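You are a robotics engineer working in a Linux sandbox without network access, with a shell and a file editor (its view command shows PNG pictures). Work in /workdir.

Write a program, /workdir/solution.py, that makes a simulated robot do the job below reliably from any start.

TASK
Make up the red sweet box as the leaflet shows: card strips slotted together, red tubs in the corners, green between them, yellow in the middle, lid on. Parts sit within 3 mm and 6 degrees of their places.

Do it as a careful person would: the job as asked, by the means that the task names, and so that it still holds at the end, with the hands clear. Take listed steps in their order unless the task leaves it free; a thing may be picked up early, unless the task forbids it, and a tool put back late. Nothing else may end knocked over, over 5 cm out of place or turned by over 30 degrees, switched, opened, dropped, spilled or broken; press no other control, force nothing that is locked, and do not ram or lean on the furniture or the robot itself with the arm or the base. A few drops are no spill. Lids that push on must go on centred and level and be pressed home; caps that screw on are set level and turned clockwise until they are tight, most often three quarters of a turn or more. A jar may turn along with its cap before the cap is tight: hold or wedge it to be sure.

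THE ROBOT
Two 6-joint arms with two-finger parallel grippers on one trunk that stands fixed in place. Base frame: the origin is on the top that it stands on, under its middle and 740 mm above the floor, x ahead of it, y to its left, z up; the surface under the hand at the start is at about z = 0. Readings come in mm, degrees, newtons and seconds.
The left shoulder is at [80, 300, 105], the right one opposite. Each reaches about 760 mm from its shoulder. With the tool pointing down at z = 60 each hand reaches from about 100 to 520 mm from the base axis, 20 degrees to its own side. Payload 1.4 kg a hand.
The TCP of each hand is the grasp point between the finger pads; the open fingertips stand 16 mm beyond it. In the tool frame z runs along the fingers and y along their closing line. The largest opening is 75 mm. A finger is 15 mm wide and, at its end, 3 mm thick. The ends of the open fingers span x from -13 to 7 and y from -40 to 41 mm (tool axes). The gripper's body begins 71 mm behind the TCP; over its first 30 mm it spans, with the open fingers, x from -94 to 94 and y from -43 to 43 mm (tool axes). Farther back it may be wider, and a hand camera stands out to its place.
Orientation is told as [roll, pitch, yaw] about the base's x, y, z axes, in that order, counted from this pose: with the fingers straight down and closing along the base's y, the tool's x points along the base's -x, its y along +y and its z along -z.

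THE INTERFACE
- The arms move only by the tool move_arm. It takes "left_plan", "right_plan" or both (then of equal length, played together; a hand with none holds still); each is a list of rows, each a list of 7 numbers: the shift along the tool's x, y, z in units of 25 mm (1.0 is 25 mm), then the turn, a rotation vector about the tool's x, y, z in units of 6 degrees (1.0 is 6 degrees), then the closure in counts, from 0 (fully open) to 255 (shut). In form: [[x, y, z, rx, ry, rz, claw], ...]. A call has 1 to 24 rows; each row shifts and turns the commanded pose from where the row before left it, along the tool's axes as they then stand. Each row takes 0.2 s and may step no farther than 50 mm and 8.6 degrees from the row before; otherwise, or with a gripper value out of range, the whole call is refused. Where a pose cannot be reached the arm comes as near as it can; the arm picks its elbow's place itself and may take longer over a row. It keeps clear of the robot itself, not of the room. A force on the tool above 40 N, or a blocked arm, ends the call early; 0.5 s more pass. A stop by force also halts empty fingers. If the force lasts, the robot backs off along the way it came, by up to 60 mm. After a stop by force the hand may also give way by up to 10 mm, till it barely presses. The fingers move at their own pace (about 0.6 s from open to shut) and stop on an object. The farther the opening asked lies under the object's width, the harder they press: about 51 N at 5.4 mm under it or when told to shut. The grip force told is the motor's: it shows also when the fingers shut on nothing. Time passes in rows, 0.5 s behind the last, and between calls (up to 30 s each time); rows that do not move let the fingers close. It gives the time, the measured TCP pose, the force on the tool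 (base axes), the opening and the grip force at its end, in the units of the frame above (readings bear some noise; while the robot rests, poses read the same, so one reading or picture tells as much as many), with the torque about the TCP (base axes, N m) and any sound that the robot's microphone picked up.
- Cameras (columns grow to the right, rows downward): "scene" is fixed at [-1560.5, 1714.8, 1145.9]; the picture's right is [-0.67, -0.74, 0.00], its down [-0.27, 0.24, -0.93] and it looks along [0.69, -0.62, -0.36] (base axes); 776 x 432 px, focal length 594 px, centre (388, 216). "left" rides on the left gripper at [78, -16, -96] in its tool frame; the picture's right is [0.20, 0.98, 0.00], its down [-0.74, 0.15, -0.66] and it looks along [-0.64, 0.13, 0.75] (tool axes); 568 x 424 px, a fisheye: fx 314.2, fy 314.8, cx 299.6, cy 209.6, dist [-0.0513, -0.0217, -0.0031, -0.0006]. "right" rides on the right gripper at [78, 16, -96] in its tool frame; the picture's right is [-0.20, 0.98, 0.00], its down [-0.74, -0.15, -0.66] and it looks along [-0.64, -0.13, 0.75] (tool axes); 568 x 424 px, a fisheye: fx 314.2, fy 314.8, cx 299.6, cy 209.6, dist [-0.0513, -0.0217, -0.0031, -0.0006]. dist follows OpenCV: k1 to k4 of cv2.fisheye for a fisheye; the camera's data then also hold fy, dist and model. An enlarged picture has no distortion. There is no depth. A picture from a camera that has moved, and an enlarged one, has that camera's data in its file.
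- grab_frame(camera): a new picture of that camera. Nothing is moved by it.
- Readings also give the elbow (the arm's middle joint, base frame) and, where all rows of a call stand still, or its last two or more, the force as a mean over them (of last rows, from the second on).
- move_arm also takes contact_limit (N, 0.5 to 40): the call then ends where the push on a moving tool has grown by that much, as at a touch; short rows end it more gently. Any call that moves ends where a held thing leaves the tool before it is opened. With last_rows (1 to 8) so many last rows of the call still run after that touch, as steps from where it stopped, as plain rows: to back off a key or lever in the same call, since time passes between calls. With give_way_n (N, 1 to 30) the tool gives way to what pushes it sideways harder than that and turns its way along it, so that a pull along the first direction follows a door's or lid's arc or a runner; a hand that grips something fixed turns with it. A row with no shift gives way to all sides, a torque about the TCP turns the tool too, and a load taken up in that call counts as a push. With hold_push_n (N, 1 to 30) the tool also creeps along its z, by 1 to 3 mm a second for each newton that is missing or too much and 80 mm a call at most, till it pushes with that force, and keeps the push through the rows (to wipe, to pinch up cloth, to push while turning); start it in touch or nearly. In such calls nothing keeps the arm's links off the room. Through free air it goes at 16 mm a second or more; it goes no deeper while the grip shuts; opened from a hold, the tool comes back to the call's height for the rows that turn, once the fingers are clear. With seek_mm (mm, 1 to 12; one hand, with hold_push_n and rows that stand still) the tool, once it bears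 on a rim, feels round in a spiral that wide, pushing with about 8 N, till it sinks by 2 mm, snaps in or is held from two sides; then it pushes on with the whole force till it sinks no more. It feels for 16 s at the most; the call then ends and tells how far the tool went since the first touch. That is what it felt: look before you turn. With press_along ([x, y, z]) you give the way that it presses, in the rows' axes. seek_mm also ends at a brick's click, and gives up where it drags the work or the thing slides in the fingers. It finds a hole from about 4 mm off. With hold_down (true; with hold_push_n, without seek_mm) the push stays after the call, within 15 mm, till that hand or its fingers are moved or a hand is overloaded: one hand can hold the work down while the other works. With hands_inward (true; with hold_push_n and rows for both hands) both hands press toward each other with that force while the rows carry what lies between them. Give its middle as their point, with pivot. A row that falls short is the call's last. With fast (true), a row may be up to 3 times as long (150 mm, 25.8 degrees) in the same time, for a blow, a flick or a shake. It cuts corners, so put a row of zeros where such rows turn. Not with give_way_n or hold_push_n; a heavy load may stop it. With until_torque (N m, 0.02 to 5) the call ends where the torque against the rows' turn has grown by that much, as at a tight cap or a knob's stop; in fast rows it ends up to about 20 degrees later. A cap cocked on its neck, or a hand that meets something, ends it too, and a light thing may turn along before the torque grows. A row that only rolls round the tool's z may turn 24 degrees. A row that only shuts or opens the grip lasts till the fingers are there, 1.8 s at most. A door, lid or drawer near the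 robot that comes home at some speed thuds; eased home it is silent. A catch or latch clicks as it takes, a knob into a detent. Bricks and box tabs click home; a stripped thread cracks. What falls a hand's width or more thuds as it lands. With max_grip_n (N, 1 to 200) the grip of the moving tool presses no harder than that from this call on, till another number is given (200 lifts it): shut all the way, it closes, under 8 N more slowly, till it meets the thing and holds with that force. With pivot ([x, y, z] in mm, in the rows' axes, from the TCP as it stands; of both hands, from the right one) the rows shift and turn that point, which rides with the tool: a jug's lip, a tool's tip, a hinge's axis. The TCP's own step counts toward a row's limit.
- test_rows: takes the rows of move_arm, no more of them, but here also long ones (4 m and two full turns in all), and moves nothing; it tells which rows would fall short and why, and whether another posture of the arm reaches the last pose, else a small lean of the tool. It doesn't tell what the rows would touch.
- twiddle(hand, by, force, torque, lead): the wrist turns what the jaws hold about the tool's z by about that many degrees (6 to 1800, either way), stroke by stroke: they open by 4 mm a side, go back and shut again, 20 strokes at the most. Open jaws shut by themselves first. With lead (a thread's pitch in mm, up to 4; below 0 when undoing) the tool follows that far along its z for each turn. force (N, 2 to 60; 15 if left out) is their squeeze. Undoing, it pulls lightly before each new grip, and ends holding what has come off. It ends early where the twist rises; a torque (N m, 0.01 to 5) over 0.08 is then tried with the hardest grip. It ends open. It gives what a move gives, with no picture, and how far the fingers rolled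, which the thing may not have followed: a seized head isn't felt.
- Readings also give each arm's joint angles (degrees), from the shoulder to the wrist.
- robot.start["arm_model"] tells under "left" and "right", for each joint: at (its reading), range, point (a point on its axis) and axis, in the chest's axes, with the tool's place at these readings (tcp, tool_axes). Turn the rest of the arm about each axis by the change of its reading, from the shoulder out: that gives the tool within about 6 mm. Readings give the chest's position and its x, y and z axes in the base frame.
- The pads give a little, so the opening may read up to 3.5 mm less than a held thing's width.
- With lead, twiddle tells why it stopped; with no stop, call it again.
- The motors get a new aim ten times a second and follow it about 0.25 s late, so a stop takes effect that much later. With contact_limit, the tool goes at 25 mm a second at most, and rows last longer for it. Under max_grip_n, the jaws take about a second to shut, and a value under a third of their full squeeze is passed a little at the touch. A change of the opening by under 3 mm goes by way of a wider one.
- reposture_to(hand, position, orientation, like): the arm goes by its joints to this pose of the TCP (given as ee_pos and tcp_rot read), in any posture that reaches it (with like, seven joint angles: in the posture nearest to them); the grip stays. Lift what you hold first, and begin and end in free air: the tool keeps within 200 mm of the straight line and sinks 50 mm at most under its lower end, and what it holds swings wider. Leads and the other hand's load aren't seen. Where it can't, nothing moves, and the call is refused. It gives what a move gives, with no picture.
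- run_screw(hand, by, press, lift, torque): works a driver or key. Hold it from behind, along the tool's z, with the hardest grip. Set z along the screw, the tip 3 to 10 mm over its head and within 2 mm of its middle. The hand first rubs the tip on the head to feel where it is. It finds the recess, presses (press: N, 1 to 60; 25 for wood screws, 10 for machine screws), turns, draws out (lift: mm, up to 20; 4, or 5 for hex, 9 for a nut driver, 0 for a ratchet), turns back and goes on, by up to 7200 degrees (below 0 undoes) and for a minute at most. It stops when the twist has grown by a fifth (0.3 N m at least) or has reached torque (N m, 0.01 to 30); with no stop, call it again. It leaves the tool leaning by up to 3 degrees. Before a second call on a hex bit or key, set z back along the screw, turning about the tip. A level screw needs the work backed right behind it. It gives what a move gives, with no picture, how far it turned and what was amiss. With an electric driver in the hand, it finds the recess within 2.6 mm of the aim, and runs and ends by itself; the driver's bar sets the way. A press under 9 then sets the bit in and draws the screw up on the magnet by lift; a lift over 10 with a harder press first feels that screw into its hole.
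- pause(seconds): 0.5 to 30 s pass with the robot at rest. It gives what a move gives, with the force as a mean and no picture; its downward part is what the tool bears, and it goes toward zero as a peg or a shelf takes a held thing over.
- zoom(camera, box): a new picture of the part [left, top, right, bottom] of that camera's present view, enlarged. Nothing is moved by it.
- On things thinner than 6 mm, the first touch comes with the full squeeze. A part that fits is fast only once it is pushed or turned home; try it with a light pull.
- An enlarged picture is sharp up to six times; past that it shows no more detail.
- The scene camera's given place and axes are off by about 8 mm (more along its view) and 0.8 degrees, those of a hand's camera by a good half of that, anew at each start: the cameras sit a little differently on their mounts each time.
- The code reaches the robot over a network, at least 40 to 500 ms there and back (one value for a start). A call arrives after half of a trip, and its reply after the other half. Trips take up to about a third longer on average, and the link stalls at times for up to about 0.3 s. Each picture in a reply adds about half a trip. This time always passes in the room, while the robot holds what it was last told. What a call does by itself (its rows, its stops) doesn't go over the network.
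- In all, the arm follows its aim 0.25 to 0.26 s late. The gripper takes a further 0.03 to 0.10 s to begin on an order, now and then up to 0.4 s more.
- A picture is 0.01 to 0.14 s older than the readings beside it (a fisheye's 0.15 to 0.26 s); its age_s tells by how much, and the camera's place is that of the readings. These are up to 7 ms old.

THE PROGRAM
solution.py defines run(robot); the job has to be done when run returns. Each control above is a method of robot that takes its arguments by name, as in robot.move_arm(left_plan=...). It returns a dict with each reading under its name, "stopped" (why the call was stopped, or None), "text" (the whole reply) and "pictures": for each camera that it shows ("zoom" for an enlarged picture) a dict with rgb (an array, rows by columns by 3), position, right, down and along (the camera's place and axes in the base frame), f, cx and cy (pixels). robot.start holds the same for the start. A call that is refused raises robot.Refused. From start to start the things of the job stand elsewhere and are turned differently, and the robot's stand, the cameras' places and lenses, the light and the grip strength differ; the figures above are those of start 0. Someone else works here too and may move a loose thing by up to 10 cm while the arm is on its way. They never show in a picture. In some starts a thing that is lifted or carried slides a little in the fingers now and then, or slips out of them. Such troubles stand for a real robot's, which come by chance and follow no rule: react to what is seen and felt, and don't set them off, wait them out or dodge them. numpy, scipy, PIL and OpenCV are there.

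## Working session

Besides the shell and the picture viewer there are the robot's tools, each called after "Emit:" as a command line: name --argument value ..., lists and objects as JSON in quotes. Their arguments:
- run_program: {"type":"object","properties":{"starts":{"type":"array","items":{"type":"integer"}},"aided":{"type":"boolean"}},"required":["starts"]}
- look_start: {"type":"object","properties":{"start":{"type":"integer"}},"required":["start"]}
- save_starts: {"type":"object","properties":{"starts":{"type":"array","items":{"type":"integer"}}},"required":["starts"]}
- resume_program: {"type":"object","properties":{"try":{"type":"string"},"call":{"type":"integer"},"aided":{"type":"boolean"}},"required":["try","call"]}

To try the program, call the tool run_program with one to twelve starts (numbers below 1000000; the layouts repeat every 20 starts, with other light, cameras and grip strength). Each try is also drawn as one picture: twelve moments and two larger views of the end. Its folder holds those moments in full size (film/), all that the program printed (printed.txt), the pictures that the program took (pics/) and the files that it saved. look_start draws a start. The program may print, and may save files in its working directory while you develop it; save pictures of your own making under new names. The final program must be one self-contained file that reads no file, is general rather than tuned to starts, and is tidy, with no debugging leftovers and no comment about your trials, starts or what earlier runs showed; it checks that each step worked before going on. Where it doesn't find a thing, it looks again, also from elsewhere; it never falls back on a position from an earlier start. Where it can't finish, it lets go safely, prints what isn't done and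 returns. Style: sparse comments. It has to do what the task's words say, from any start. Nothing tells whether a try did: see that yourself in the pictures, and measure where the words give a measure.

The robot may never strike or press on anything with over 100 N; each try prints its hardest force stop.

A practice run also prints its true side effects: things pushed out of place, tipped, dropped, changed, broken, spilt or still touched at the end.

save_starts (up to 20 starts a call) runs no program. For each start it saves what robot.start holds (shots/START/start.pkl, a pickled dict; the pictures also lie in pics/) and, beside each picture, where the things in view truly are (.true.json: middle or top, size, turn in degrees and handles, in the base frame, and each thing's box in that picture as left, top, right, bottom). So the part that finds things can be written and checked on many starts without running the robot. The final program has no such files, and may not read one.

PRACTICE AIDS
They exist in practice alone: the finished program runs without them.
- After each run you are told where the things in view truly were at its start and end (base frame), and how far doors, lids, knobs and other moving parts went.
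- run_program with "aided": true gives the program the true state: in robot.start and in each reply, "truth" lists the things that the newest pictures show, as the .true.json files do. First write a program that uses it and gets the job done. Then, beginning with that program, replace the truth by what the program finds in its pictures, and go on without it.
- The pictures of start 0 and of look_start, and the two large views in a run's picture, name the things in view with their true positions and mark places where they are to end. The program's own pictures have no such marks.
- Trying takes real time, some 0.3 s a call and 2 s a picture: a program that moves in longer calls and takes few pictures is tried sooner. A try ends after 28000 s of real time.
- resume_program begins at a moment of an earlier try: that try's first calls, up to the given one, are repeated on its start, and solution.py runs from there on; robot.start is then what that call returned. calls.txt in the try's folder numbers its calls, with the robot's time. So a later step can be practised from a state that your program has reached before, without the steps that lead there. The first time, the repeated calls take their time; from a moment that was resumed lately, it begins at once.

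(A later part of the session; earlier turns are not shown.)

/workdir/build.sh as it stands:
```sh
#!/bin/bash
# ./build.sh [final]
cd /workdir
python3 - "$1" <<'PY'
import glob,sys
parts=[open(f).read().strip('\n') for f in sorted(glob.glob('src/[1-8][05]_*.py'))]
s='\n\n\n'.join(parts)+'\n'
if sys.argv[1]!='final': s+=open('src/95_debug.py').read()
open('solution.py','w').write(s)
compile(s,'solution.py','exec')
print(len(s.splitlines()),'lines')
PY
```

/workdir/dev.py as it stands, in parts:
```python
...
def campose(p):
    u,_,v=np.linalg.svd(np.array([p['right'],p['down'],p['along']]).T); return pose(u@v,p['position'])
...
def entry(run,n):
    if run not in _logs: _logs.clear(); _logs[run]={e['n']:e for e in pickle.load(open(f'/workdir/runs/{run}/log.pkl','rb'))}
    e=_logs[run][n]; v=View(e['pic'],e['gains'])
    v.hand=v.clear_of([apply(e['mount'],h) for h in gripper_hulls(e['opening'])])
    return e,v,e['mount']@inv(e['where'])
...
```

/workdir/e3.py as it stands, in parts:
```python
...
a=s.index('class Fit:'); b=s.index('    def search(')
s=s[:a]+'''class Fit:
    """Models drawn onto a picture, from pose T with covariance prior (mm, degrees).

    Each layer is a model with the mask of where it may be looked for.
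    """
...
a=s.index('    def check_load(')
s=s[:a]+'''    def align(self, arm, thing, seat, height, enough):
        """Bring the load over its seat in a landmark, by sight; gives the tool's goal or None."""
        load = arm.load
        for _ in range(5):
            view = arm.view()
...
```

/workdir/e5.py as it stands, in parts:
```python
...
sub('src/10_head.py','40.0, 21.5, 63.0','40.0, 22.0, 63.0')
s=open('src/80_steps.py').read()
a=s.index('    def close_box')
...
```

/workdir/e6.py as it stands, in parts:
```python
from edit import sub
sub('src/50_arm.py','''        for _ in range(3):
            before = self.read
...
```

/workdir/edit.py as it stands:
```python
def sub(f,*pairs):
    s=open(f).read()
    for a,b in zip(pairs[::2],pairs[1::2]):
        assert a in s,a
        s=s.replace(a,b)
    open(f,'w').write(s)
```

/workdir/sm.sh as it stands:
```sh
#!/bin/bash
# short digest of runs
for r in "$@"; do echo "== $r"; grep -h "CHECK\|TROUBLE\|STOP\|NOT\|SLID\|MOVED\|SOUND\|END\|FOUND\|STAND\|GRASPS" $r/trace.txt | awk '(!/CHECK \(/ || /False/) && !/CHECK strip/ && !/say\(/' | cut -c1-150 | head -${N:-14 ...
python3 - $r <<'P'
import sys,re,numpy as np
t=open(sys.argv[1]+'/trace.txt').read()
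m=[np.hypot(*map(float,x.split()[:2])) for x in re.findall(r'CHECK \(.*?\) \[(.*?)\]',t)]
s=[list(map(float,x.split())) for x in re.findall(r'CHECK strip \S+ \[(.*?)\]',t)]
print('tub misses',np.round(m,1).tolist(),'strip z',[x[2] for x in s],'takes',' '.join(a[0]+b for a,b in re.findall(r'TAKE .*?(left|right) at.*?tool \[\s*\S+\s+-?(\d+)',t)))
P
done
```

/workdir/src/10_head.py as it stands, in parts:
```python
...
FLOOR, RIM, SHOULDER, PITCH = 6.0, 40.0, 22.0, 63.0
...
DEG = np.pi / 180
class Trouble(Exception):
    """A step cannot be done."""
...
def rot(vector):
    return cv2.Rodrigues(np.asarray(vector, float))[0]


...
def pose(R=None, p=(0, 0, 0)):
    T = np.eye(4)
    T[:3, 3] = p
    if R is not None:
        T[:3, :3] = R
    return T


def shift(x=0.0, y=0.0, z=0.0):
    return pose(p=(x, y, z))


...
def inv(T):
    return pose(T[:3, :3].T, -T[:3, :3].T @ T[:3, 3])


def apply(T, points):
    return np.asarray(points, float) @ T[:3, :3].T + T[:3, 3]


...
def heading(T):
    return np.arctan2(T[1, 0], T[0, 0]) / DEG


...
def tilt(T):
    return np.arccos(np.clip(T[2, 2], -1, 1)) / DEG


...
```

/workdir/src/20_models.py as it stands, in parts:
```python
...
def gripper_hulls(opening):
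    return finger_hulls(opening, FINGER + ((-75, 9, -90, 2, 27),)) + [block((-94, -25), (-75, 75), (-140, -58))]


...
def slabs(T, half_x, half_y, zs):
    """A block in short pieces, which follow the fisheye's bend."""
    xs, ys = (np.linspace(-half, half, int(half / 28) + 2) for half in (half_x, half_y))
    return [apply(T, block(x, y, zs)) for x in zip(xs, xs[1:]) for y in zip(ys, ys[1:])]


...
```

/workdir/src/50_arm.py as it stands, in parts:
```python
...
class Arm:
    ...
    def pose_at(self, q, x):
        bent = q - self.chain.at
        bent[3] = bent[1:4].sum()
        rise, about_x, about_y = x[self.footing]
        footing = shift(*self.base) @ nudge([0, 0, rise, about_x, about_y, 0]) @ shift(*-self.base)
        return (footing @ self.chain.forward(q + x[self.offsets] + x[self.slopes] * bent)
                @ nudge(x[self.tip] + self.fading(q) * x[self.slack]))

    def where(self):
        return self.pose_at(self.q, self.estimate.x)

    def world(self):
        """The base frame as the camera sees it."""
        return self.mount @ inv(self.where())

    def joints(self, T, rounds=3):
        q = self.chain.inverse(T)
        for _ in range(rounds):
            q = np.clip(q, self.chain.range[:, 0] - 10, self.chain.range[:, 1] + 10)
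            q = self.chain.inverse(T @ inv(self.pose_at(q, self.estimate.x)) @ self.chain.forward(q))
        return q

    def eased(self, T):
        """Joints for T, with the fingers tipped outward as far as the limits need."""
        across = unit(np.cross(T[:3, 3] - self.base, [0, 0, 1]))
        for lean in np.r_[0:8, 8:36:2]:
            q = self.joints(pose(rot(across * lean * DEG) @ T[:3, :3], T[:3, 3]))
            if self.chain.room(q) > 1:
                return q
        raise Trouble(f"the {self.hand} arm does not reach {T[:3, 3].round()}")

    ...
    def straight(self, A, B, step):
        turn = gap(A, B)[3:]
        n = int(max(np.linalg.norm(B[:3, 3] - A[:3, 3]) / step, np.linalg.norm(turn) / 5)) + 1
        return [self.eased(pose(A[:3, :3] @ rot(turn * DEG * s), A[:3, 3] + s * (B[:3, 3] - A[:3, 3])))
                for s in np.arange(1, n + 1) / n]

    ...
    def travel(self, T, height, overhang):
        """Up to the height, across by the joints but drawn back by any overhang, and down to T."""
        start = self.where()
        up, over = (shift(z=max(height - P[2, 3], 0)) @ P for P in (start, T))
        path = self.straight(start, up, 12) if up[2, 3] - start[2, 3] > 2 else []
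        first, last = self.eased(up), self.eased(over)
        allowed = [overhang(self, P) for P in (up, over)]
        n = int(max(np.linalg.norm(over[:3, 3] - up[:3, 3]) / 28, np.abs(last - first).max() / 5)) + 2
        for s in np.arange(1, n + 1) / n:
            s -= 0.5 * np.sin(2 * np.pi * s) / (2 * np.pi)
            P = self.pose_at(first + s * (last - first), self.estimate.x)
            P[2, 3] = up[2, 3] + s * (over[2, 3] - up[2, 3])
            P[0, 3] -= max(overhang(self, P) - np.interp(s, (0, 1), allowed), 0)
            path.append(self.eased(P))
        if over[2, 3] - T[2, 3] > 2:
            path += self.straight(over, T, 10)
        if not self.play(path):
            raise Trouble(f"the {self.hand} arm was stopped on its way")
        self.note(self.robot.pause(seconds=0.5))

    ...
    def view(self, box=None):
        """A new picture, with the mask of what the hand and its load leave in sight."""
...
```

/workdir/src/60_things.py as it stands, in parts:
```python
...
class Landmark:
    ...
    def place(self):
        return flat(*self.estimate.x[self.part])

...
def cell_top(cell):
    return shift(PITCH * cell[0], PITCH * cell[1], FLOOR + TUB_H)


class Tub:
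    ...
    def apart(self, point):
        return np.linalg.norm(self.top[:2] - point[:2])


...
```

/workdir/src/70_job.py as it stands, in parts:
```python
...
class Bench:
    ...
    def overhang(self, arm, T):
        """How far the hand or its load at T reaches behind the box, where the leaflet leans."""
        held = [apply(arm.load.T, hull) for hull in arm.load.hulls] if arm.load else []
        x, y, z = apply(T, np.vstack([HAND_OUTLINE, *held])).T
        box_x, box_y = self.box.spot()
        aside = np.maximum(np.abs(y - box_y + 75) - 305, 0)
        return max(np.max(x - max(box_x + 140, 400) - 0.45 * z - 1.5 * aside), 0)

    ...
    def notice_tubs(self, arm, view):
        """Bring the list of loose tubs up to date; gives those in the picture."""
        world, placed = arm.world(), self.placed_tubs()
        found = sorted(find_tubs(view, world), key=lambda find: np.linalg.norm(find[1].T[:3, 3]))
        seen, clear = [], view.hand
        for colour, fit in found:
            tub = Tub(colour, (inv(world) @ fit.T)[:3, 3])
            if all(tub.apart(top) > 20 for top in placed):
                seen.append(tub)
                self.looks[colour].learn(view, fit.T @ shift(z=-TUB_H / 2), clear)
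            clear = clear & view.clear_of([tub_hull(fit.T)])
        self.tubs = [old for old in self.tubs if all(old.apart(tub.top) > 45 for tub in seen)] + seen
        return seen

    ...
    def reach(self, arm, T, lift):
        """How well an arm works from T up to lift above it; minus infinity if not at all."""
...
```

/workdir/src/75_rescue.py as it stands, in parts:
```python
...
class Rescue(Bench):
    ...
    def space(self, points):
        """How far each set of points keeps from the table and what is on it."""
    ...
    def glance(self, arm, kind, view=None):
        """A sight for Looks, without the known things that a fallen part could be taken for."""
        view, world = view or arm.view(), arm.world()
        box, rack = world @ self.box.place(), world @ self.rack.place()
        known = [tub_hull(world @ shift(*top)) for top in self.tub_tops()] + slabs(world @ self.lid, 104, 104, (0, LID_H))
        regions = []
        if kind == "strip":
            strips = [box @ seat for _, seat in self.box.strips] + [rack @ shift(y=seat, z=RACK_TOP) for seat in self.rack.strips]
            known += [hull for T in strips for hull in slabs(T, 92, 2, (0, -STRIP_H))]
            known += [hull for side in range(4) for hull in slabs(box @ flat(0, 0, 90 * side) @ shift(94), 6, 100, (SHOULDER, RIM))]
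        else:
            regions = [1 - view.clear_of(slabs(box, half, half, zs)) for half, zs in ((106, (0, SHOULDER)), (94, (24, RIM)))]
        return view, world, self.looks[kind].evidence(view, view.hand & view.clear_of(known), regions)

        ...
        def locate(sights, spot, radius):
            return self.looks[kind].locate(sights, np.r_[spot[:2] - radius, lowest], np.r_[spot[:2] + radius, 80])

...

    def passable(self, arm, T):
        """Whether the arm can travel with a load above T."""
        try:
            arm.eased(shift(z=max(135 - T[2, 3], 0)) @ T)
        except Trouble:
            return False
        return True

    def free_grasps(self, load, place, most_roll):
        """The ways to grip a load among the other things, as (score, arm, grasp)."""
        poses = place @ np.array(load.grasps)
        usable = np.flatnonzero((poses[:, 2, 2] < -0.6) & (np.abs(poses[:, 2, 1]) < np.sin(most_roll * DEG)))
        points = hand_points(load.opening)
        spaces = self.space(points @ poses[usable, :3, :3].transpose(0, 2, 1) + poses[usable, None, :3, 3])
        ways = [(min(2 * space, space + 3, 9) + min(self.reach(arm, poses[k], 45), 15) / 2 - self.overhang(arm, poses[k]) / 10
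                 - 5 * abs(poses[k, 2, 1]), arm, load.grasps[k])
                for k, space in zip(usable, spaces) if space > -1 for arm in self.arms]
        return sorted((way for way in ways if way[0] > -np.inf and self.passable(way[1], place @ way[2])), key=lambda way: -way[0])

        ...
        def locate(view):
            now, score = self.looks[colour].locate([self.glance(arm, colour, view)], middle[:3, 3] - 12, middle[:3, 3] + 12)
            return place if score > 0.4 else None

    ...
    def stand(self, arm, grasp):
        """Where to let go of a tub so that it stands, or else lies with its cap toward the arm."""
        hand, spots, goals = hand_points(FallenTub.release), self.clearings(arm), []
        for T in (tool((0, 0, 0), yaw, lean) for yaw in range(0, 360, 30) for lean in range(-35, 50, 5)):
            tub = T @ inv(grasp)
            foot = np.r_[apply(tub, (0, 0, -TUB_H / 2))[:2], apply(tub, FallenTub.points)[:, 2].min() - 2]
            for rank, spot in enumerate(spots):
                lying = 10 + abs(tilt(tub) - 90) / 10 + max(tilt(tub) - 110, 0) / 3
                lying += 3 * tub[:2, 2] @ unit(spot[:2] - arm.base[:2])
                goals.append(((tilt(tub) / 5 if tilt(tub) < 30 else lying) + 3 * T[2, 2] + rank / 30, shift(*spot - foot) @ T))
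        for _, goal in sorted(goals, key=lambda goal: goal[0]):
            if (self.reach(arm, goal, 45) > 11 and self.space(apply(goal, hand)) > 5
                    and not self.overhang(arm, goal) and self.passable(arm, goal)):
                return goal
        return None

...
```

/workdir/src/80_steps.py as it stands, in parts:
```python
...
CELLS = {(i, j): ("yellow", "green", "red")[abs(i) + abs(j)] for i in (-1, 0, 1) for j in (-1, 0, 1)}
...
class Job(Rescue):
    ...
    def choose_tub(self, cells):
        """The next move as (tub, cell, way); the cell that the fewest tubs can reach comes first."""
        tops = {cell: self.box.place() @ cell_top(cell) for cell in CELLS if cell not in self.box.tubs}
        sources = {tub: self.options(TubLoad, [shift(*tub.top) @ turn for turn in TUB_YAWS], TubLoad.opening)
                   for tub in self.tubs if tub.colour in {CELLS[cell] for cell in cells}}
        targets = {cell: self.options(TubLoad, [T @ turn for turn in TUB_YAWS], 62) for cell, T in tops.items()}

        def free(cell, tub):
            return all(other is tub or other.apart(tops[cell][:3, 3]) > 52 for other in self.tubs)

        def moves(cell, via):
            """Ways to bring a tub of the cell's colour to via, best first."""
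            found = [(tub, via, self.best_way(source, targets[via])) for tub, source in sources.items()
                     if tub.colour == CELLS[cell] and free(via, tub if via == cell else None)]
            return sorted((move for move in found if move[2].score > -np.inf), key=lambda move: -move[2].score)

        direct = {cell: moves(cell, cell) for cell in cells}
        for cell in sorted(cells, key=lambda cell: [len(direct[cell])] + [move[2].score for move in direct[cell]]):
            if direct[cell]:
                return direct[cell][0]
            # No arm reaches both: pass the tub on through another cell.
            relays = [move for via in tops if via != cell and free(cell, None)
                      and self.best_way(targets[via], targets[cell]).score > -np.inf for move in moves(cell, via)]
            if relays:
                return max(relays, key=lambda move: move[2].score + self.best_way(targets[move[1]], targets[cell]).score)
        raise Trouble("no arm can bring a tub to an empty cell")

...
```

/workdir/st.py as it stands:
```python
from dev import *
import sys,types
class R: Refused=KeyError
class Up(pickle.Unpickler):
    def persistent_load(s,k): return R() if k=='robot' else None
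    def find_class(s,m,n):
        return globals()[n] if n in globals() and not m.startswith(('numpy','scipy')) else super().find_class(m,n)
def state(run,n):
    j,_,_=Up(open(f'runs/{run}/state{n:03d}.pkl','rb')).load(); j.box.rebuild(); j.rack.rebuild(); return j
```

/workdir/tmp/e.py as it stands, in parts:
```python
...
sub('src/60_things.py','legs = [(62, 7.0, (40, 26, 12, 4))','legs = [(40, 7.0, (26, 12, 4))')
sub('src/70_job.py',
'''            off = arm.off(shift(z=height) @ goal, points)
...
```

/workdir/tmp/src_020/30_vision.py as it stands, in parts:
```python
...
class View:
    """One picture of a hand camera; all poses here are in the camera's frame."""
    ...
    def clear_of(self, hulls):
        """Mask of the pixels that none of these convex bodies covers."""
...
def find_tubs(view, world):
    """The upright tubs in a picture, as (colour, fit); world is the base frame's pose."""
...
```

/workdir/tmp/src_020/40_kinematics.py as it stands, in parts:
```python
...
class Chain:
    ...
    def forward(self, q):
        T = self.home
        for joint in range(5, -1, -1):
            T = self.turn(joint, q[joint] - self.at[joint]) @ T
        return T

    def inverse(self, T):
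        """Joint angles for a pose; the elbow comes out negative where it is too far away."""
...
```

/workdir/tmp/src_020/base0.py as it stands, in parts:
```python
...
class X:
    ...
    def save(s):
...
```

Emit:
run_program --starts '[20]' --aided true

```text
start 20: the program ran to its end; ended at 1017 s after 575 calls; force stops 0; side effects: none; picture: runs/027_start20/film.png
truly, at the start (base frame, mm): 
truly, at the end (base frame, mm): red sweet box middle [334.0, -40.0, 20.0], turned -90.0 degrees; slotted card strip middle [334.0, -9.0, 23.0], turned 0.0 degrees; slotted card strip middle [334.0, -72.0, 23.0], turned 0.0 degrees; slotted card strip middle [366.0, -41.0, 23.0], turned 90.0 degrees; slotted card strip middle [302.0, -41.0, 23.0], turned 90.0 degrees; pistachio tub middle [397.0, -41.0, 33.0], turned -162.0 degrees; red date tub middle [270.0, 22.0, 33.0], turned 167.0 degrees; red date tub middle [398.0, -104.0, 33.0], turned 17.0 degrees; kumquat tub middle [334.0, -40.0, 33.0], turned -133.0 degrees; pistachio tub middle [271.0, -40.0, 33.0], turned -79.0 degrees; red date tub middle [271.0, -103.0, 33.0], turned 177.0 degrees; pistachio tub middle [335.0, -103.0, 33.0], turned 98.0 degrees; pistachio tub middle [334.0, 22.0, 33.0], turned -178.0 degrees; red date tub middle [397.0, 23.0, 33.0], turned -16.0 degrees; sweet box lid middle [333.0, -41.0, 58.0], turned 0.0 degrees; strip rack middle [402.0, -246.0, 10.0], turned -103.0 degrees
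The box is made up.
```

```bash
cd /workdir; ./sm.sh runs/027_start20; grep " tubs \|TAKE" runs/027_start20/trace.txt | cut -c1-190 | tail -48; cat > t52.py <<'E'
from st import *
import os
for f in sorted(glob.glob('runs/027_start20/state*.pkl'))[-6:]:
    j=state('027_start20',int(f[-7:-4])); print(f[-7:-4],[(t.colour,t.top.round().astype(int).tolist()) for t in j.tubs])
E
python3 t52.py
```

```text
== runs/027_start20
[144 p37 ] load strip 0.95/162 [ 2.6  0.  -0.2  0.  -0.9  0. ] SLID
[572 p126] CHECK lid [-0.3 -0.3 -0.3 -0.1 -0.  -0.1]
tub misses [0.2, 0.3, 0.7, 0.3, 0.4, 0.9, 0.9, 0.7, 0.9, 0.2, 0.4, 0.7, 0.4, 0.4, 0.6, 0.8, 0.6, 0.7] strip z [0.5, 0.2, 0.1, 0.9] takes r0 r0 r0 r0 l10 l20 l20 l10 l10 r20 l0 l10 l20 r10
[ 21 p7  ] tubs r[273,230,60] g[286,316,62] r[291,134,59] g[371,232,59] g[457,233,58] r[456,149,58] known 6
[ 24 p8  ] tubs r[274,229,60] g[287,315,61] r[292,132,58] g[373,231,59] y[373,316,59] g[459,231,58] g[473,312,59] known 8
[ 27 p9  ] tubs r[291,134,61] r[373,149,60] g[373,235,59] known 9
[ 50 p16 ] TAKE strip right at [ 408.2 -198.    42. ] tool [-11.8  -0.    0. ]
[ 90 p24 ] TAKE strip right at [ 402.2 -228.8   42. ] tool [-12.2  -0.    0. ]
[129 p32 ] TAKE strip right at [ 389.7 -288.4   42. ] tool [-12.5  -0.    0. ]
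[162 p40 ] TAKE strip right at [ 395.8 -259.6   42. ] tool [-12.7  -0.    0. ]
[195 p47 ] TAKE yellow tub left at [375.4 305.8  59. ] tool [-0. 10.  0.]
[199 p48 ] tubs y[374,303,62] g[372,219,61] r[371,135,60] g[473,297,62] g[458,216,60] r[456,132,59] known 9
[202 p49 ] tubs g[289,304,62] y[373,302,62] g[371,218,61] r[369,133,59] g[472,295,61] r[455,130,58] known 9
[207 p50 ] tubs y[373,302,62] g[371,218,61] r[369,133,60] g[473,295,61] r[455,130,58] known 9
[231 p55 ] TAKE green tub left at [289.7 304.6  62.4] tool [-0. 20. -0.]
[235 p56 ] tubs g[290,306,63] r[274,220,62] r[289,123,60] g[374,219,60] r[372,134,59] known 8
[239 p57 ] tubs g[290,306,63] r[274,220,62] r[291,121,59] known 8
[263 p62 ] TAKE green tub left at [476.7 293.2  61. ] tool [-0. 20. -0.]
[267 p63 ] tubs g[476,299,62] g[460,219,60] r[436,156,59] known 7
[271 p64 ] tubs g[475,298,61] g[459,218,59] r[436,155,58] known 7
[273 p65 ] tubs g[475,296,61] g[459,217,59] r[435,154,58] known 7
[298 p69 ] TAKE green tub left at [376.4 218.9  60.2] tool [-0. 10.  0.]
[302 p70 ] tubs g[375,221,63] r[373,137,61] g[459,218,62] known 6
[306 p71 ] tubs g[374,220,62] r[372,136,61] g[459,218,62] known 6
[326 p76 ] TAKE green tub left at [459.1 217.9  61.9] tool [33. 10.  0.]
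[330 p77 ] tubs r[434,156,61] g[458,218,62] known 5
[334 p78 ] tubs r[434,156,61] g[458,218,62] known 5
[339 p79 ] tubs r[434,155,61] g[458,218,62] known 5
[381 p85 ] TAKE red tub right at [292.  121.4  59.4] tool [57. 20.  0.]
[385 p86 ] tubs r[287,125,62] r[369,138,61] r[272,224,60] known 4
[390 p87 ] tubs  known 3
[418 p93 ] TAKE red tub left at [272.4 222.9  60.4] tool [-33.  -0.   0.]
[422 p94 ] tubs r[277,222,63] r[374,138,62] r[438,156,61] known 3
[425 p95 ] tubs r[276,222,63] r[375,135,60] known 3
[447 p100] TAKE red tub left at [438.1 156.5  61. ] tool [-33.  10.   0.]
[451 p101] tubs r[372,137,61] r[435,156,61] known 2
[454 p102] tubs r[372,135,61] r[434,154,61] known 2
[457 p103] tubs r[372,135,61] r[434,154,61] known 2
[480 p108] TAKE red tub left at [372.  135.8  60.9] tool [-33.  20.   0.]
[484 p109] tubs r[372,137,62] known 1
[487 p110] tubs r[371,137,62] known 1
[489 p111] tubs r[371,137,62] known 1
[536 p120] TAKE lid right at [ 345.4 -453.8    1.5] tool [-27.4  10.4  -0. ]
447 [('red', [438, 156, 61]), ('red', [375, 135, 60])]
480 [('red', [372, 136, 61])]
522 []
532 []
572 []
575 []
```

```bash
cd /workdir && cat > t51.py <<'E'
from st import *
import json
j=state('027_start20',522); st=pickle.load(open('shots/0/start.pkl','rb'))
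L=pickle.load(open('runs/027_start20/log.pkl','rb'))
cells=[apply(j.box.place(),cell_top(c)[:3,3]) for c in CELLS]; tray=[np.array(t) for t in [(274,222,62),(289,305,62),(288,123,62),(373,219,62),(458,218,62),(456,132,60),(436,156,61),(374,303,62),(475,296,61),(372,136,61)]]
nom={}
for e in L:
    if e['hand'] not in nom and e['pic'].get('dist') is not None: nom[e['hand']]=inv(campose(e['pic']))@getattr(j,e['hand']).chain.forward(e['q'])
del L
for f in sorted(glob.glob('runs/026_start20/pics/*.png')):
    if 'zoom' in f or 'scene' in f: continue
    n=int(f.split('/')[-1][:3]); h=f[:-4].split('_')[-1]; arm=getattr(j,h)
    p=json.load(open(f[:-4]+'.json')); p['rgb']=np.array(Image.open(f).convert('RGB'))
    arm.q=arm.chain.inverse(campose(p)@nom[h]); w=arm.world()
    v=View(p); v.hand=v.clear_of([apply(arm.mount,x) for x in gripper_hulls(68)])
    r=[(c,(inv(w)@ft.T)[:3,3],ft) for c,ft in find_tubs(v,w)]
    odd=[x for x in r if min(np.linalg.norm(x[1][:2]-t[:2]) for t in cells+tray)>9]
    if odd or n>500: print(f[-13:-4],'tcp',arm.where()[:3,3].round(),' '.join(f"{c[0]}{t.round().astype(int).tolist()}{ft.share:.2f}/{ft.count}".replace(' ','') for c,t,ft in (odd or r)))
E
timeout 500 python3 t51.py
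```

```text
/396_left tcp [375. 219. 107.] g[380,-9,60]0.63/32
/508_left tcp [266.  19.  62.] r[394,-107,60]0.94/60 r[266,19,65]1.00/64 g[393,-43,60]1.00/64 g[330,21,60]1.00/64 g[266,-42,60]0.87/34
/510_left tcp [267.  20.  59.] r[395,-106,60]0.97/62 r[267,20,62]1.00/64 g[394,-42,60]1.00/64 g[331,22,61]1.00/64 g[268,-41,60]0.89/34
/513_left tcp [267.  20.  92.] r[394,-106,61]0.94/60 r[266,20,61]1.00/64 g[393,-42,61]1.00/64 g[330,22,61]0.95/61 g[267,-41,61]1.00/44 y[330,-42,61]1.00/47
/518_left tcp [460. 132. 105.] r[455,134,62]1.00/64 r[395,-109,57]0.61/39 g[395,-43,58]1.00/64 g[331,21,58]1.00/33
/521_left tcp [456. 133.  63.] r[455,134,61]0.95/61 g[395,-44,58]0.94/60
/524_left tcp [454. 134.  59.] g[395,-44,58]0.94/60 g[331,21,58]1.00/24
/530_left tcp [ 269. -105.  125.] r[392,-107,61]1.00/64 g[329,-106,62]1.00/64 g[265,-42,60]1.00/48
/537_left tcp [ 267. -105.  101.] r[392,-106,61]1.00/64 g[329,-105,61]1.00/64 g[265,-41,60]1.00/64
/548_left tcp [ 266. -104.   61.] r[266,-104,64]0.97/62 r[393,-106,61]1.00/28 g[329,-105,62]1.00/64 g[266,-41,61]1.00/61
/554_left tcp [ 267. -106.  101.] r[392,-106,61]1.00/64 r[266,-105,61]1.00/64 g[329,-106,61]1.00/64 g[265,-42,61]1.00/64
```

```bash
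cd /workdir && python3 - <<'E'
from edit import sub
sub('src/70_job.py','if all(tub.apart(top) > 20 for top in placed):','if all(tub.apart(top) > 45 for top in placed):')
sub('src/80_steps.py','''        raise Trouble("no arm can bring a tub to an empty cell")''','''        self.tubs = []
        raise Trouble("no arm can bring a tub to an empty cell")''')
E
echo '{"tub":0.8,"lid":1,"rest":true,"seed":3,"rows":[6,30]}' > mode.json; ./build.sh; cp -r src tmp/src_027
```

```text
2196 lines
```

Emit:
run_program --starts '[22,27]' --aided true

```text
start 22: the program ran to its end; ended at 1990 s after 1019 calls; force stops 0; side effects: none; picture: runs/028_start22/film.png
truly, at the start (base frame, mm): 
truly, at the end (base frame, mm): red sweet box middle [244.0, -110.0, 20.0], turned -91.0 degrees; slotted card strip middle [245.0, -79.0, 23.0], turned -1.0 degrees; slotted card strip middle [244.0, -142.0, 23.0], turned -1.0 degrees; slotted card strip middle [276.0, -111.0, 23.0], turned 89.0 degrees; slotted card strip middle [213.0, -110.0, 23.0], turned 89.0 degrees; pistachio tub middle [245.0, -47.0, 33.0], turned -105.0 degrees; red date tub middle [177.0, 171.0, 35.0], turned -69.0 degrees; red date tub middle [306.0, -175.0, 33.0], turned 151.0 degrees; kumquat tub middle [244.0, -110.0, 33.0], turned 75.0 degrees; pistachio tub middle [242.0, -173.0, 33.0], turned -104.0 degrees; red date tub middle [180.0, -172.0, 33.0], turned -164.0 degrees; pistachio tub middle [182.0, -109.0, 33.0], turned 139.0 degrees; pistachio tub middle [307.0, -112.0, 33.0], turned -102.0 degrees; red date tub middle [389.0, -398.0, 43.0], turned -56.0 degrees; sweet box lid middle [312.0, -732.0, 36.0], turned -139.0 degrees; strip rack middle [225.0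, -332.0, 10.0], turned -109.0 degrees
[293 p76 ] TROUBLE the fingers missed the yellow tub
[1019 p233] TROUBLE the right arm does not reach [ 295. -423.  108.]
[1019 p233] TROUBLE the right arm does not reach [ 295. -423.  108.]
[1019 p233] TROUBLE the right arm does not reach [ 295. -423.  108.]
[1019 p233] TROUBLE the right arm does not reach [ 295. -423.  108.]
[1019 p233] TROUBLE the right arm does not reach [ 295. -423.  108.]
[1019 p233] TROUBLE the right arm does not reach [ 295. -423.  108.]
[1019 p233] TROUBLE the right arm does not reach [ 295. -423.  108.]
[1019 p233] TROUBLE the right arm does not reach [ 295. -423.  108.]
Not done: 2 tubs, 1 lid not in place, because the right arm does not reach [ 295. -423.  108.].
[1019 p233] TROUBLE the right arm does not reach [ 295. -423.  117.]
[1019 p233] TROUBLE the right arm does not reach [ 295. -423.  117.]
[1019 p233] TROUBLE the right arm does not reach [ 295. -423.  117.]
[1019 p233] TROUBLE the right arm does not reach [ 295. -423.  117.]
[1019 p233] TROUBLE the right arm does not reach [ 295. -423.  117.]
[1019 p233] TROUBLE the right arm does not reach [ 295. -423.  117.]
[1019 p233] TROUBLE the right arm does not reach [ 295. -423.  117.]
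[1019 p233] TROUBLE the right arm does not reach [ 295. -423.  117.]

start 27: the program ran to its end; ended at 2296 s after 1372 calls; force stops 0; side effects: none; picture: runs/028_start27/film.png
truly, at the start (base frame, mm): 
truly, at the end (base frame, mm): red sweet box middle [342.0, 69.0, 20.0], turned -89.0 degrees; slotted card strip middle [341.0, 101.0, 23.0], turned 1.0 degrees; slotted card strip middle [342.0, 38.0, 23.0], turned 1.0 degrees; slotted card strip middle [373.0, 70.0, 23.0], turned 91.0 degrees; slotted card strip middle [310.0, 69.0, 23.0], turned 91.0 degrees; pistachio tub middle [343.0, 7.0, 33.0], turned 175.0 degrees; red date tub middle [280.0, 6.0, 33.0], turned 159.0 degrees; red date tub middle [405.0, 7.0, 33.0], turned -114.0 degrees; kumquat tub middle [343.0, 69.0, 33.0], turned -144.0 degrees; pistachio tub middle [279.0, 68.0, 33.0], turned -110.0 degrees; red date tub middle [404.0, 133.0, 33.0], turned -41.0 degrees; pistachio tub middle [405.0, 71.0, 33.0], turned -27.0 degrees; pistachio tub middle [343.0, 132.0, 33.0], turned -153.0 degrees; red date tub middle [279.0, 132.0, 33.0], turned 23.0 degrees; sweet box lid middle [342.0, 70.0, 58.0], turned 1.0 degrees; white tub tray middle [325.0, 330.0, 7.0], turned -90.0 degrees
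[1017 p246] TROUBLE no arm can bring a tub to an empty cell
The box is made up.
```

```bash
cd /workdir; for r in 22 27; do grep  "EMUL\|FOUND\|STAND\|TROUBLE\|TAKE\|GRASPS\|False" runs/028_start$r/trace.txt | grep -v "slipped\|say(\|strip\|not reach" | sed 's/STOP EMULATED.*/DROP/; s/  */ /g' | cut -c1-120; echo; done; tail -60 runs/028_start22/trace.txt | grep -v "not reach" | cut -c1-170 | tail -24
```

```text
[183 p45 ] TAKE yellow tub left at [262.3 250.9 61.1] tool [-0. 10. 0.]
[193 p47 ] DROP
[283 p74 ] FOUND yellow [ 210.9 -286.1 41.1] tilt 165 truth []
[283 p74 ] GRASPS FallenTub 349 16.4
[283 p74 ] STAND [ 292.6 -415.5 36.1] [-120. 40. 0.] tilt 92
[283 p74 ] TAKE yellow tub right at [ 214.9 -280.4 15. ] tool [ 57.8 -33.1 -1.5]
[293 p76 ] TROUBLE the fingers missed the yellow tub
[419 p114] FOUND yellow [301.6 -52.6 47.9] tilt 48 truth [([309.0, -49.0, 47.0], -135.0, 46)]
[419 p114] GRASPS FallenTub 94 16.3
[419 p114] STAND [ 289.3 -420.4 55.7] [-150. -10. 0.] tilt 2
[419 p114] TAKE yellow tub right at [301.6 -72.5 66.1] tool [86.2 35.4 2.9]
[450 p117] TAKE yellow tub right at [ 288.1 -421. 54.5] tool [-33. -0. 0.]
[474 p123] TAKE green tub right at [258.3 165.2 60.5] tool [57. 20. 0.]
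[494 p127] DROP
[504 p129] TAKE green tub left at [258.5 171.4 60.5] tool [-33. 20. 0.]
[556 p137] TAKE green tub left at [343.9 164.2 59.4] tool [-33. 20. 0.]
[568 p140] DROP
[571 p141] TAKE green tub left at [341.2 163.9 61.1] tool [-33. 20. 0.]
[623 p150] TAKE green tub left at [343.3 249.9 60. ] tool [-0. 10. 0.]
[632 p152] DROP
[635 p153] TAKE green tub left at [343.5 247. 60. ] tool [-0. 10. 0.]
[666 p160] TAKE green tub left at [176.1 254.7 60.8] tool [33. -0. 0.]
[679 p162] DROP
[682 p163] TAKE green tub left at [180.9 253.2 60. ] tool [33. -0. 0.]
[707 p169] TAKE red tub left at [257.2 80.9 58.4] tool [-45. 20. 0.]
[748 p176] CHECK (-1, -1) [-1.8 1.7 -0.3] False
[748 p176] TAKE red tub left at [ 170.3 -173.2 59.7] tool [-45. 20. 0.]
[757 p178] DROP
[772 p181] TAKE red tub left at [ 169.5 -174.1 60. ] tool [-45. 20. 0.]
[815 p188] TAKE red tub right at [172.5 85.5 60.3] tool [90. 10. 0.]
[832 p192] DROP
[848 p195] TAKE red tub right at [173.4 87.8 60.4] tool [90. 10. 0.]
[873 p201] TAKE red tub right at [341.2 79.4 60.8] tool [57. 20. 0.]
[889 p203] DROP
[980 p230] FOUND red [470. 61. 26.7] tilt 173 truth [([475.0, 68.0, 27.0], -125.0, 180)]
[980 p230] GRASPS FallenTub 200 9.6
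[980 p230] STAND [ 292.6 -415.5 40.9] [-120. 40. 0.] tilt 104
[986 p231] TAKE red tub right at [469.4 57.6 -0.1] tool [169.8 -36.3 9.1]

[ 49 p15 ] sight r rack NOT FOUND
[ 52 p16 ] sight r rack NOT FOUND
[ 55 p17 ] sight r rack NOT FOUND
[201 p47 ] TAKE yellow tub left at [325.8 419.6 62.9] tool [33. -0. 0.]
[212 p50 ] DROP
[215 p51 ] TAKE yellow tub left at [327.4 417.9 64. ] tool [33. -0. 0.]
[240 p57 ] TAKE green tub left at [413.6 336.1 62.1] tool [-0. 10. 0.]
[272 p65 ] TAKE green tub left at [330.7 332.5 62.3] tool [-0. 10. 0.]
[282 p67 ] DROP
[285 p68 ] TAKE green tub left at [329.4 325.5 61.9] tool [-0. 10. 0.]
[310 p75 ] TAKE green tub left at [264.1 395.5 62.8] tool [33. 10. 0.]
[320 p77 ] DROP
[323 p78 ] TAKE green tub left at [263.2 395.9 62.4] tool [33. 10. 0.]
[357 p86 ] TAKE green tub left at [413.9 419.6 60.2] tool [33. 10. 0.]
[393 p93 ] TAKE red tub left at [414. 251.6 60. ] tool [-0. -0. 0.]
[407 p96 ] DROP
[490 p122] FOUND red [368.1 221.5 36.8] tilt 92 truth [([363.0, 213.0, 37.0], -32.0, 96)]
[490 p122] GRASPS FallenTub 6 16.3
[490 p122] STAND [190. 40. 36.9] [30. -0. 0.] tilt 90
[490 p122] TAKE red tub left at [384.9 242.5 35.6] tool [-37.7 21.7 -2.7]
[598 p151] FOUND red [204.3 45.7 26.2] tilt 86 truth [([195.0, 42.0, 26.0], 27.0, 87)]
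[598 p151] GRASPS FallenTub 141 16.3
[598 p151] STAND [186.3 37.9 54. ] [-150. -35. 0.] tilt 1
[598 p151] TAKE red tub left at [191.4 69.3 28.1] tool [-64. 49.7 3.1]
[623 p154] TAKE red tub left at [188.1 39.6 56.4] tool [-57. -0. 0.]
[650 p160] TAKE red tub left at [245.6 335.7 60.2] tool [-0. -0. 0.]
[659 p162] DROP
[662 p163] TAKE red tub left at [244.8 336.3 62.6] tool [-0. -0. 0.]
[695 p170] TAKE red tub left at [330.3 253.4 58.1] tool [-0. -0. 0.]
[710 p173] DROP
[713 p174] TAKE red tub left at [415.1 144.9 59.5] tool [45. -0. 0.]
[736 p179] sight l box NOT FOUND
[760 p183] sight l box NOT FOUND
[782 p188] TAKE red tub left at [245.1 252. 60.3] tool [-0. 10. 0.]
[792 p190] DROP
[795 p191] TAKE red tub left at [243.4 250.6 62. ] tool [-0. 10. 0.]
[856 p203] CHECK (0, 1) [-1.2 -4.4 0.1] False
[856 p203] CHECK (1, 0) [ 0.3 -5. -1.1] False
[861 p204] TAKE green tub left at [413.3 73. 58.9] tool [45. 10. 0.]
[877 p208] DROP
[880 p209] TAKE green tub left at [346.6 134. 59.8] tool [45. -0. 0.]
[921 p217] TAKE green tub left at [413.5 84.5 59.4] tool [-45. 20. 0.]
[934 p220] DROP
[1017 p246] FOUND green [414.7 77.6 45.3] tilt 45 truth [([404.0, 71.0, 48.0], -98.0, 47)]
[1017 p246] GRASPS FallenTub 0 []
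[1017 p246] TROUBLE no arm can bring a tub to an empty cell
[1100 p272] FOUND green [413.1 75.7 46.1] tilt 46 truth [([404.0, 71.0, 48.0], -98.0, 47)]
[1100 p272] GRASPS FallenTub 1 3.5
[1100 p272] STAND [185.3 40. 53.9] [ 0. 45. 0.] tilt 3
[1100 p272] TAKE green tub left at [432.5 77.7 64.8] tool [-16.2 6.4 -23.7]
[1148 p277] TAKE green tub left at [160.6 38.8 55.3] tool [-90. 20. 0.]
[1172 p282] sight l box NOT FOUND
[1207 p290] CHECK (0, 0) [-5.2 -0.5 0.1] False
[1207 p290] CHECK (1, 1) [ 1.5 1.9 -0.7] False
[1207 p290] TAKE yellow tub right at [344.3 75.1 60.1] tool [45. 20. 0.]
[1220 p293] DROP
[1229 p295] TAKE yellow tub left at [348.4 75.5 60.2] tool [-45. 20. 0.]
[1255 p302] TAKE red tub left at [410.3 141.8 59.7] tool [45. -0. 0.]
[1265 p304] DROP
[1268 p305] TAKE red tub left at [409.7 141.3 59.9] tool [45. -0. 0.]
[1309 p315] TAKE lid right at [ 358.8 -377.9 2. ] tool [-18.8 20.2 0.1]
[1320 p317] DROP
[1323 p318] TAKE lid right at [ 381.5 -185.3 3.6] tool [10.4 17. 1.8]

[967 p226] sight l box 0.84/340  [ 236.7 -114.    -2.3] change [ 0.1  0.3 -0.1  0.   0.   0.1]
[970 p227] LOCATE 1 [410.   86.1  73.8] tilt 134 cap -13 score 1.45
[980 p230] LOCATE 3 [470.   61.   26.7] tilt 173 cap -100 score 1.52
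[980 p230] FOUND red [470.   61.   26.7] tilt 173 truth [([475.0, 68.0, 27.0], -125.0, 180)]
[980 p230] GRASPS FallenTub 200 9.6
[980 p230] STAND [ 292.6 -415.5   40.9] [-120.   40.    0.] tilt 104
[986 p231] sight r box 0.92/381  [ 236.7 -114.    -2.3] change [ 0.1  0.  -0.   0.  -0.  -0. ]
[986 p231] TAKE red tub right at [469.4  57.6  -0.1] tool [169.8 -36.3   9.1]
[990 p231] grip 72 -> 72.2 0.0 moved [ 1.2 -0.1 -1.5  0.1  0.1  0. ]
[991 p232] LOCATE 1 [466.8  59.2  19.6] tilt 171 cap -141 score 4.51
[997 p232] settle 3.9 -> 2.2 in 6
[999 p233] LOCATE 1 [468.2  58.6  19.6] tilt 173 cap -167 score 3.44
[1000 p233] grip 0 -> 50.7 30.5 moved [ 1.2 -1.  -0.2  0.3  0.4  0.3]
[1011 p233] settle 23.4 -> 23.1 in 6
[1012 p233] push z 53.0 miss [16.  -6.3 25.7] [-4.7  0.7  3.4] F [ 2.5  5.4 24.7] lag [-0.3  3.5  3.2 -0.6 -1.6  0.1]
[1013 p233] push z 51.1 miss [15.6 -9.1 25.2] [-4.8 -0.4  4. ] F [-0.5  2.7 25.6] lag [ 0.2  3.5  3.3 -0.7 -2.9 -0.3]
[1014 p233] push z 54.9 miss [17.4 -7.2 22.7] [-5.  -0.1  4. ] F [ 3.2  5.6 24.5] lag [-0.7  3.1  3.1  0.  -2.6 -1.3]
[1015 p233] push z 53.0 miss [14.1 -8.5 22.1] [-4.7 -0.4  3.7] F [ 0.8  5.7 23.2] lag [-0.3  3.4  2.5  0.4 -2.8 -0.9]
[1016 p233] push z 53.0 miss [ 18.7 -12.4  23.6] [-5.5 -0.6  5. ] F [ 3.2  1.8 24.3] lag [ 0.4  3.2  3.   1.3 -3.5 -1. ]
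[1017 p233] RELEASE red tub tool [-126.9   40.1   10.7] load in box [  73.9 -339.8   67.7  102.1   53.7]
[1018 p233] STOP None [('right hand out of reach, approached as far as the arm can', 'row 1 (row 1: joint 6 at its end (1 is at the shoulder); short by 0.0 mm and 4.0 deg
[1018 p233] grip 74 -> 73.7 0.1 moved [-1.7 -0.1 -1.  -0.3 -0.3  0.1]
[1019 p233] left offsets [ 0.8 -0.   0.6 -0.9 -0.1  1.3] footing [-0.5 -0.2 -0.8] tip [-0.5  0.2  1.3  0.1  0.  -0. ]
[1019 p233] right offsets [-1.3  0.4  1.6  1.1 -0.6 -0.8] footing [ 0.3 -0.1 -1.2] tip [-1.5 -0.2 -1.2 -0.1 -0.1 -0. ]
```

```bash
cd /workdir && grep "rack" runs/028_start22/trace.txt | tail -2 | cut -c1-150; awk -F'[][ ]+' '$2>=193 && $2<420' runs/028_start22/trace.txt | grep "LOCATE\|grip" | cut -c1-120; ls runs/028_start22/film | tail -3; python3 - <<'E'
from PIL import Image
im=Image.open('/workdir/runs/028_start22/film.png'); print(im.size); im.crop((0,600,1280,1000)).save('/workdir/tmp/a.jpg',quality=90)
E
```

```text
[152 p39 ] sight r rack 0.96/124  [ 266.8 -310.4   -8.2] change [ 0.6 -0.2 -0.5  0.1 -0.  -0. ]
[155 p40 ] sight r rack 0.86/107  [ 266.5 -310.3   -8.2] change [-0.3  0.3 -0.3  0.1 -0.1  0. ]
[273 p71 ] LOCATE 1 [ 254.5 -226.1   80. ] tilt 160 cap -17 score 2.38
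[283 p74 ] LOCATE 3 [ 210.9 -286.1   41.1] tilt 165 cap 54 score 1.17
[286 p74 ] grip 72 -> 72.2 0.1 moved [ 0.3 -0.2 -0.3  0.3  0.2 -0.3]
[287 p75 ] LOCATE 1 [ 206.8 -284.2   53.1] tilt 153 cap -146 score 1.63
[290 p76 ] LOCATE 1 [ 210.3 -276.7   40.7] tilt 157 cap 123 score 1.81
[291 p76 ] grip 0 -> 0.0 0.2 moved [ 0.1 -1.4  0.8  0.3  0.5  0.1]
[292 p76 ] grip 72 -> 72.2 0.0 moved [ 0.7  3.3 -0.8 -0.7  0.1 -0.6]
[369 p99 ] LOCATE 1 [ 141.4 -282.1   74.7] tilt 21 cap -137 score 4.33
[379 p102] LOCATE 3 [ 201.3 -303.    37.6] tilt 160 cap 92 score 0.68
[382 p103] LOCATE 1 [ 192.  -270.    76.2] tilt 142 cap 159 score 2.67
[392 p106] LOCATE 3 [ 204.9 -312.5   36.1] tilt 163 cap -60 score 0.62
[396 p107] LOCATE 1 [ 281.8 -406.9   79.1] tilt 147 cap 19 score 1.46
[406 p110] LOCATE 3 [ 312.8 -348.2   24. ] tilt 140 cap -41 score 0.64
[409 p111] LOCATE 1 [288.8 -59.3  69.4] tilt 42 cap 161 score 1.80
[419 p114] LOCATE 3 [301.6 -52.6  47.9] tilt 48 cap -90 score 3.42
09_1293s.png
10_1684s.png
11_1990s.png
(1280, 1000)
```

View /workdir/tmp/a.jpg

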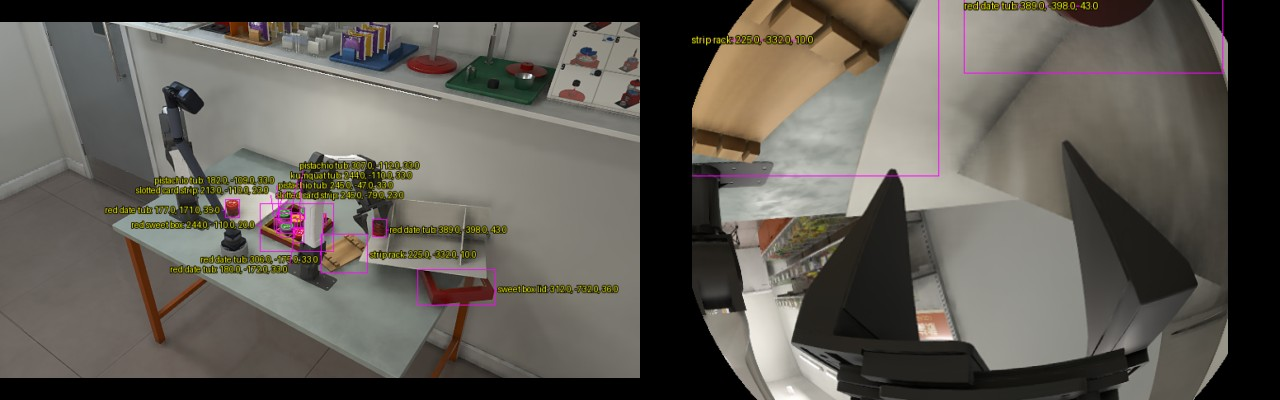

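```bash
cd /workdir && python3 - <<'E'
from edit import sub
sub('src/50_arm.py',
'''        for lean in np.r_[0:8, 8:36:2]:
            q = self.joints(pose(rot(across * lean * DEG) @ T[:3, :3], T[:3, 3]))
''','''        for lean in np.r_[0:8, 8:60:2]:
            q = self.joints(pose(rot(across * lean * DEG) @ T[:3, :3], T[:3, 3]))
            q[5] = np.clip(q[5], *self.chain.range[5] + (1.5, -1.5))
''',
'''        path = self.straight(start, up, 12) if up[2, 3] - start[2, 3] > 2 else []
        first, last = self.eased(up), self.eased(over)
        allowed = [overhang(self, P) for P in (up, over)]
        n = int(max(np.linalg.norm(over[:3, 3] - up[:3, 3]) / 28, np.abs(last - first).max() / 5)) + 2
        for s in np.arange(1, n + 1) / n:
            s -= 0.5 * np.sin(2 * np.pi * s) / (2 * np.pi)
            P = self.pose_at(first + s * (last - first), self.estimate.x)
            P[2, 3] = up[2, 3] + s * (over[2, 3] - up[2, 3])
            P[0, 3] -= max(overhang(self, P) - np.interp(s, (0, 1), allowed), 0)
            path.append(self.eased(P))
        if over[2, 3] - T[2, 3] > 2:
            path += self.straight(over, T, 10)
''','''        back, before = (shift(x=-overhang(self, P)) @ P for P in (up, over))
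        path = leg(start, up, 12) + leg(up, back, 15)
        first, last = self.eased(back), self.eased(before)
        n = int(max(np.linalg.norm(before[:3, 3] - back[:3, 3]) / 28, np.abs(last - first).max() / 5)) + 2
        for s in np.arange(1, n + 1) / n:
            s -= 0.5 * np.sin(2 * np.pi * s) / (2 * np.pi)
            P = self.pose_at(first + s * (last - first), self.estimate.x)
            P[2, 3] = up[2, 3] + s * (over[2, 3] - up[2, 3])
            path.append(self.eased(shift(x=-overhang(self, P)) @ P))
        path += leg(before, over, 15) + leg(over, T, 10)
''',
'''        """Up to the height, across by the joints but drawn back by any overhang, and down to T."""
''','''        """Up to the height, across by the joints but drawn back by any overhang, and down to T."""
        def leg(A, B, step):
            return self.straight(A, B, step) if np.linalg.norm(B - A) > 2 else []

''')
s=open('src/75_rescue.py').read()
a=s.index('    def passable'); b=s.index('    def free_grasps')
open('src/75_rescue.py','w').write(s[:a]+s[b:])
sub('src/75_rescue.py',''' and self.passable(way[1], place @ way[2]))''',')',
'''            if (self.reach(arm, goal, 45) > 11 and self.space(apply(goal, hand)) > 5
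                    and not self.overhang(arm, goal) and self.passable(arm, goal)):''',
'''            if self.reach(arm, goal, 45) > 14 and self.space(apply(goal, hand)) > 5 and not self.overhang(arm, goal):''',
'self.overhang(arm, poses[k]) / 10','self.overhang(arm, poses[k]) / 6',
'''            regions = [1 - view.clear_of(slabs(box, half, half, zs)) for half, zs in ((106, (0, SHOULDER)), (94, (24, RIM)))]
''','''            bulks = slabs(box, 106, 106, (0, SHOULDER)), slabs(box, 94, 94, (24, RIM)), slabs(rack, 100, 62, (0, 20))
            regions = [1 - view.clear_of(bulk) for bulk in bulks]
''')
E
cat > t53.py <<'E'
from st import *
j=state('028_start22',183); j.tubs=[t for t in j.tubs if t.colour!='yellow']
def sight(n,kind):
    e,v,w=entry('028_start22',n); arm=getattr(j,e['hand']); arm.world=lambda:w
    for t in (j.box,j.rack):
        P=e['places'][t.name]; j.estimate.x[t.part]=*P[:2,3],heading(P)
    return j.glance(arm,kind,v),e['where'][:3,3]
for ns,c,r in (([71],None,130),([72,73,74],(254,-226),60),([99],None,130),([103],None,130),([107],None,130),([108,109,110],(282,-407),60),([111],None,130),([112,113,114],(289,-59),60)):
    S=[sight(n,'yellow') for n in ns]; c=S[0][1][:2] if c is None else np.array(c)
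    T,s=j.looks['yellow'].locate([x[0] for x in S],np.r_[c-r,24],np.r_[c+r,80]); print(ns,c,T[:3,3],'%.0f %.2f'%(tilt(T),s))
E
python3 t53.py; python3 t43.py | cut -c1-130 | grep -c set;  python3 t43.py | grep -v set
```

```text
27
018_start13 9
018_start8 9
018_start11 9Traceback (most recent call last):
  File "/workdir/t53.py", line 2, in <module>
    j=state('028_start22',183); j.tubs=[t for t in j.tubs if t.colour!='yellow']
  File "/workdir/st.py", line 9, in state
    j,_,_=Up(open(f'runs/{run}/state{n:03d}.pkl','rb')).load(); j.box.rebuild(); j.rack.rebuild(); return j
             ~~~~^^^^^^^^^^^^^^^^^^^^^^^^^^^^^^^^^^^^^
FileNotFoundError: [Errno 2] No such file or directory: 'runs/028_start22/state183.pkl'
```

```bash
cd /workdir && f=$(ls runs/028_start22/state1*.pkl | grep "state1[0-9][0-9]\." | tail -1); n=${f: -7:3}; sed -i "s/,183)/,$n)/" t53.py; python3 t53.py
```

```text
[71] [ 244.01 -100.26] [291.48 -80.34  79.82] 50 1.97
[72, 73, 74] [ 254 -226] [ 212.7  -284.89   37.29] 151 0.40
[99] [ 235.71 -278.01] [ 127.63 -276.21   79.15] 31 4.54
[103] [ 256.33 -266.83] [ 205.55 -278.53   66.78] 166 1.72
[107] [ 275.22 -466.64] [ 226.48 -396.27   78.97] 149 0.87
[108, 109, 110] [ 282 -407] [ 308.41 -353.53   25.71] 153 0.23
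[111] [224.46 -84.49] [292.43 -50.01  67.19] 43 1.64
[112, 113, 114] [289 -59] [304.56 -54.28  48.89] 45 2.78
```

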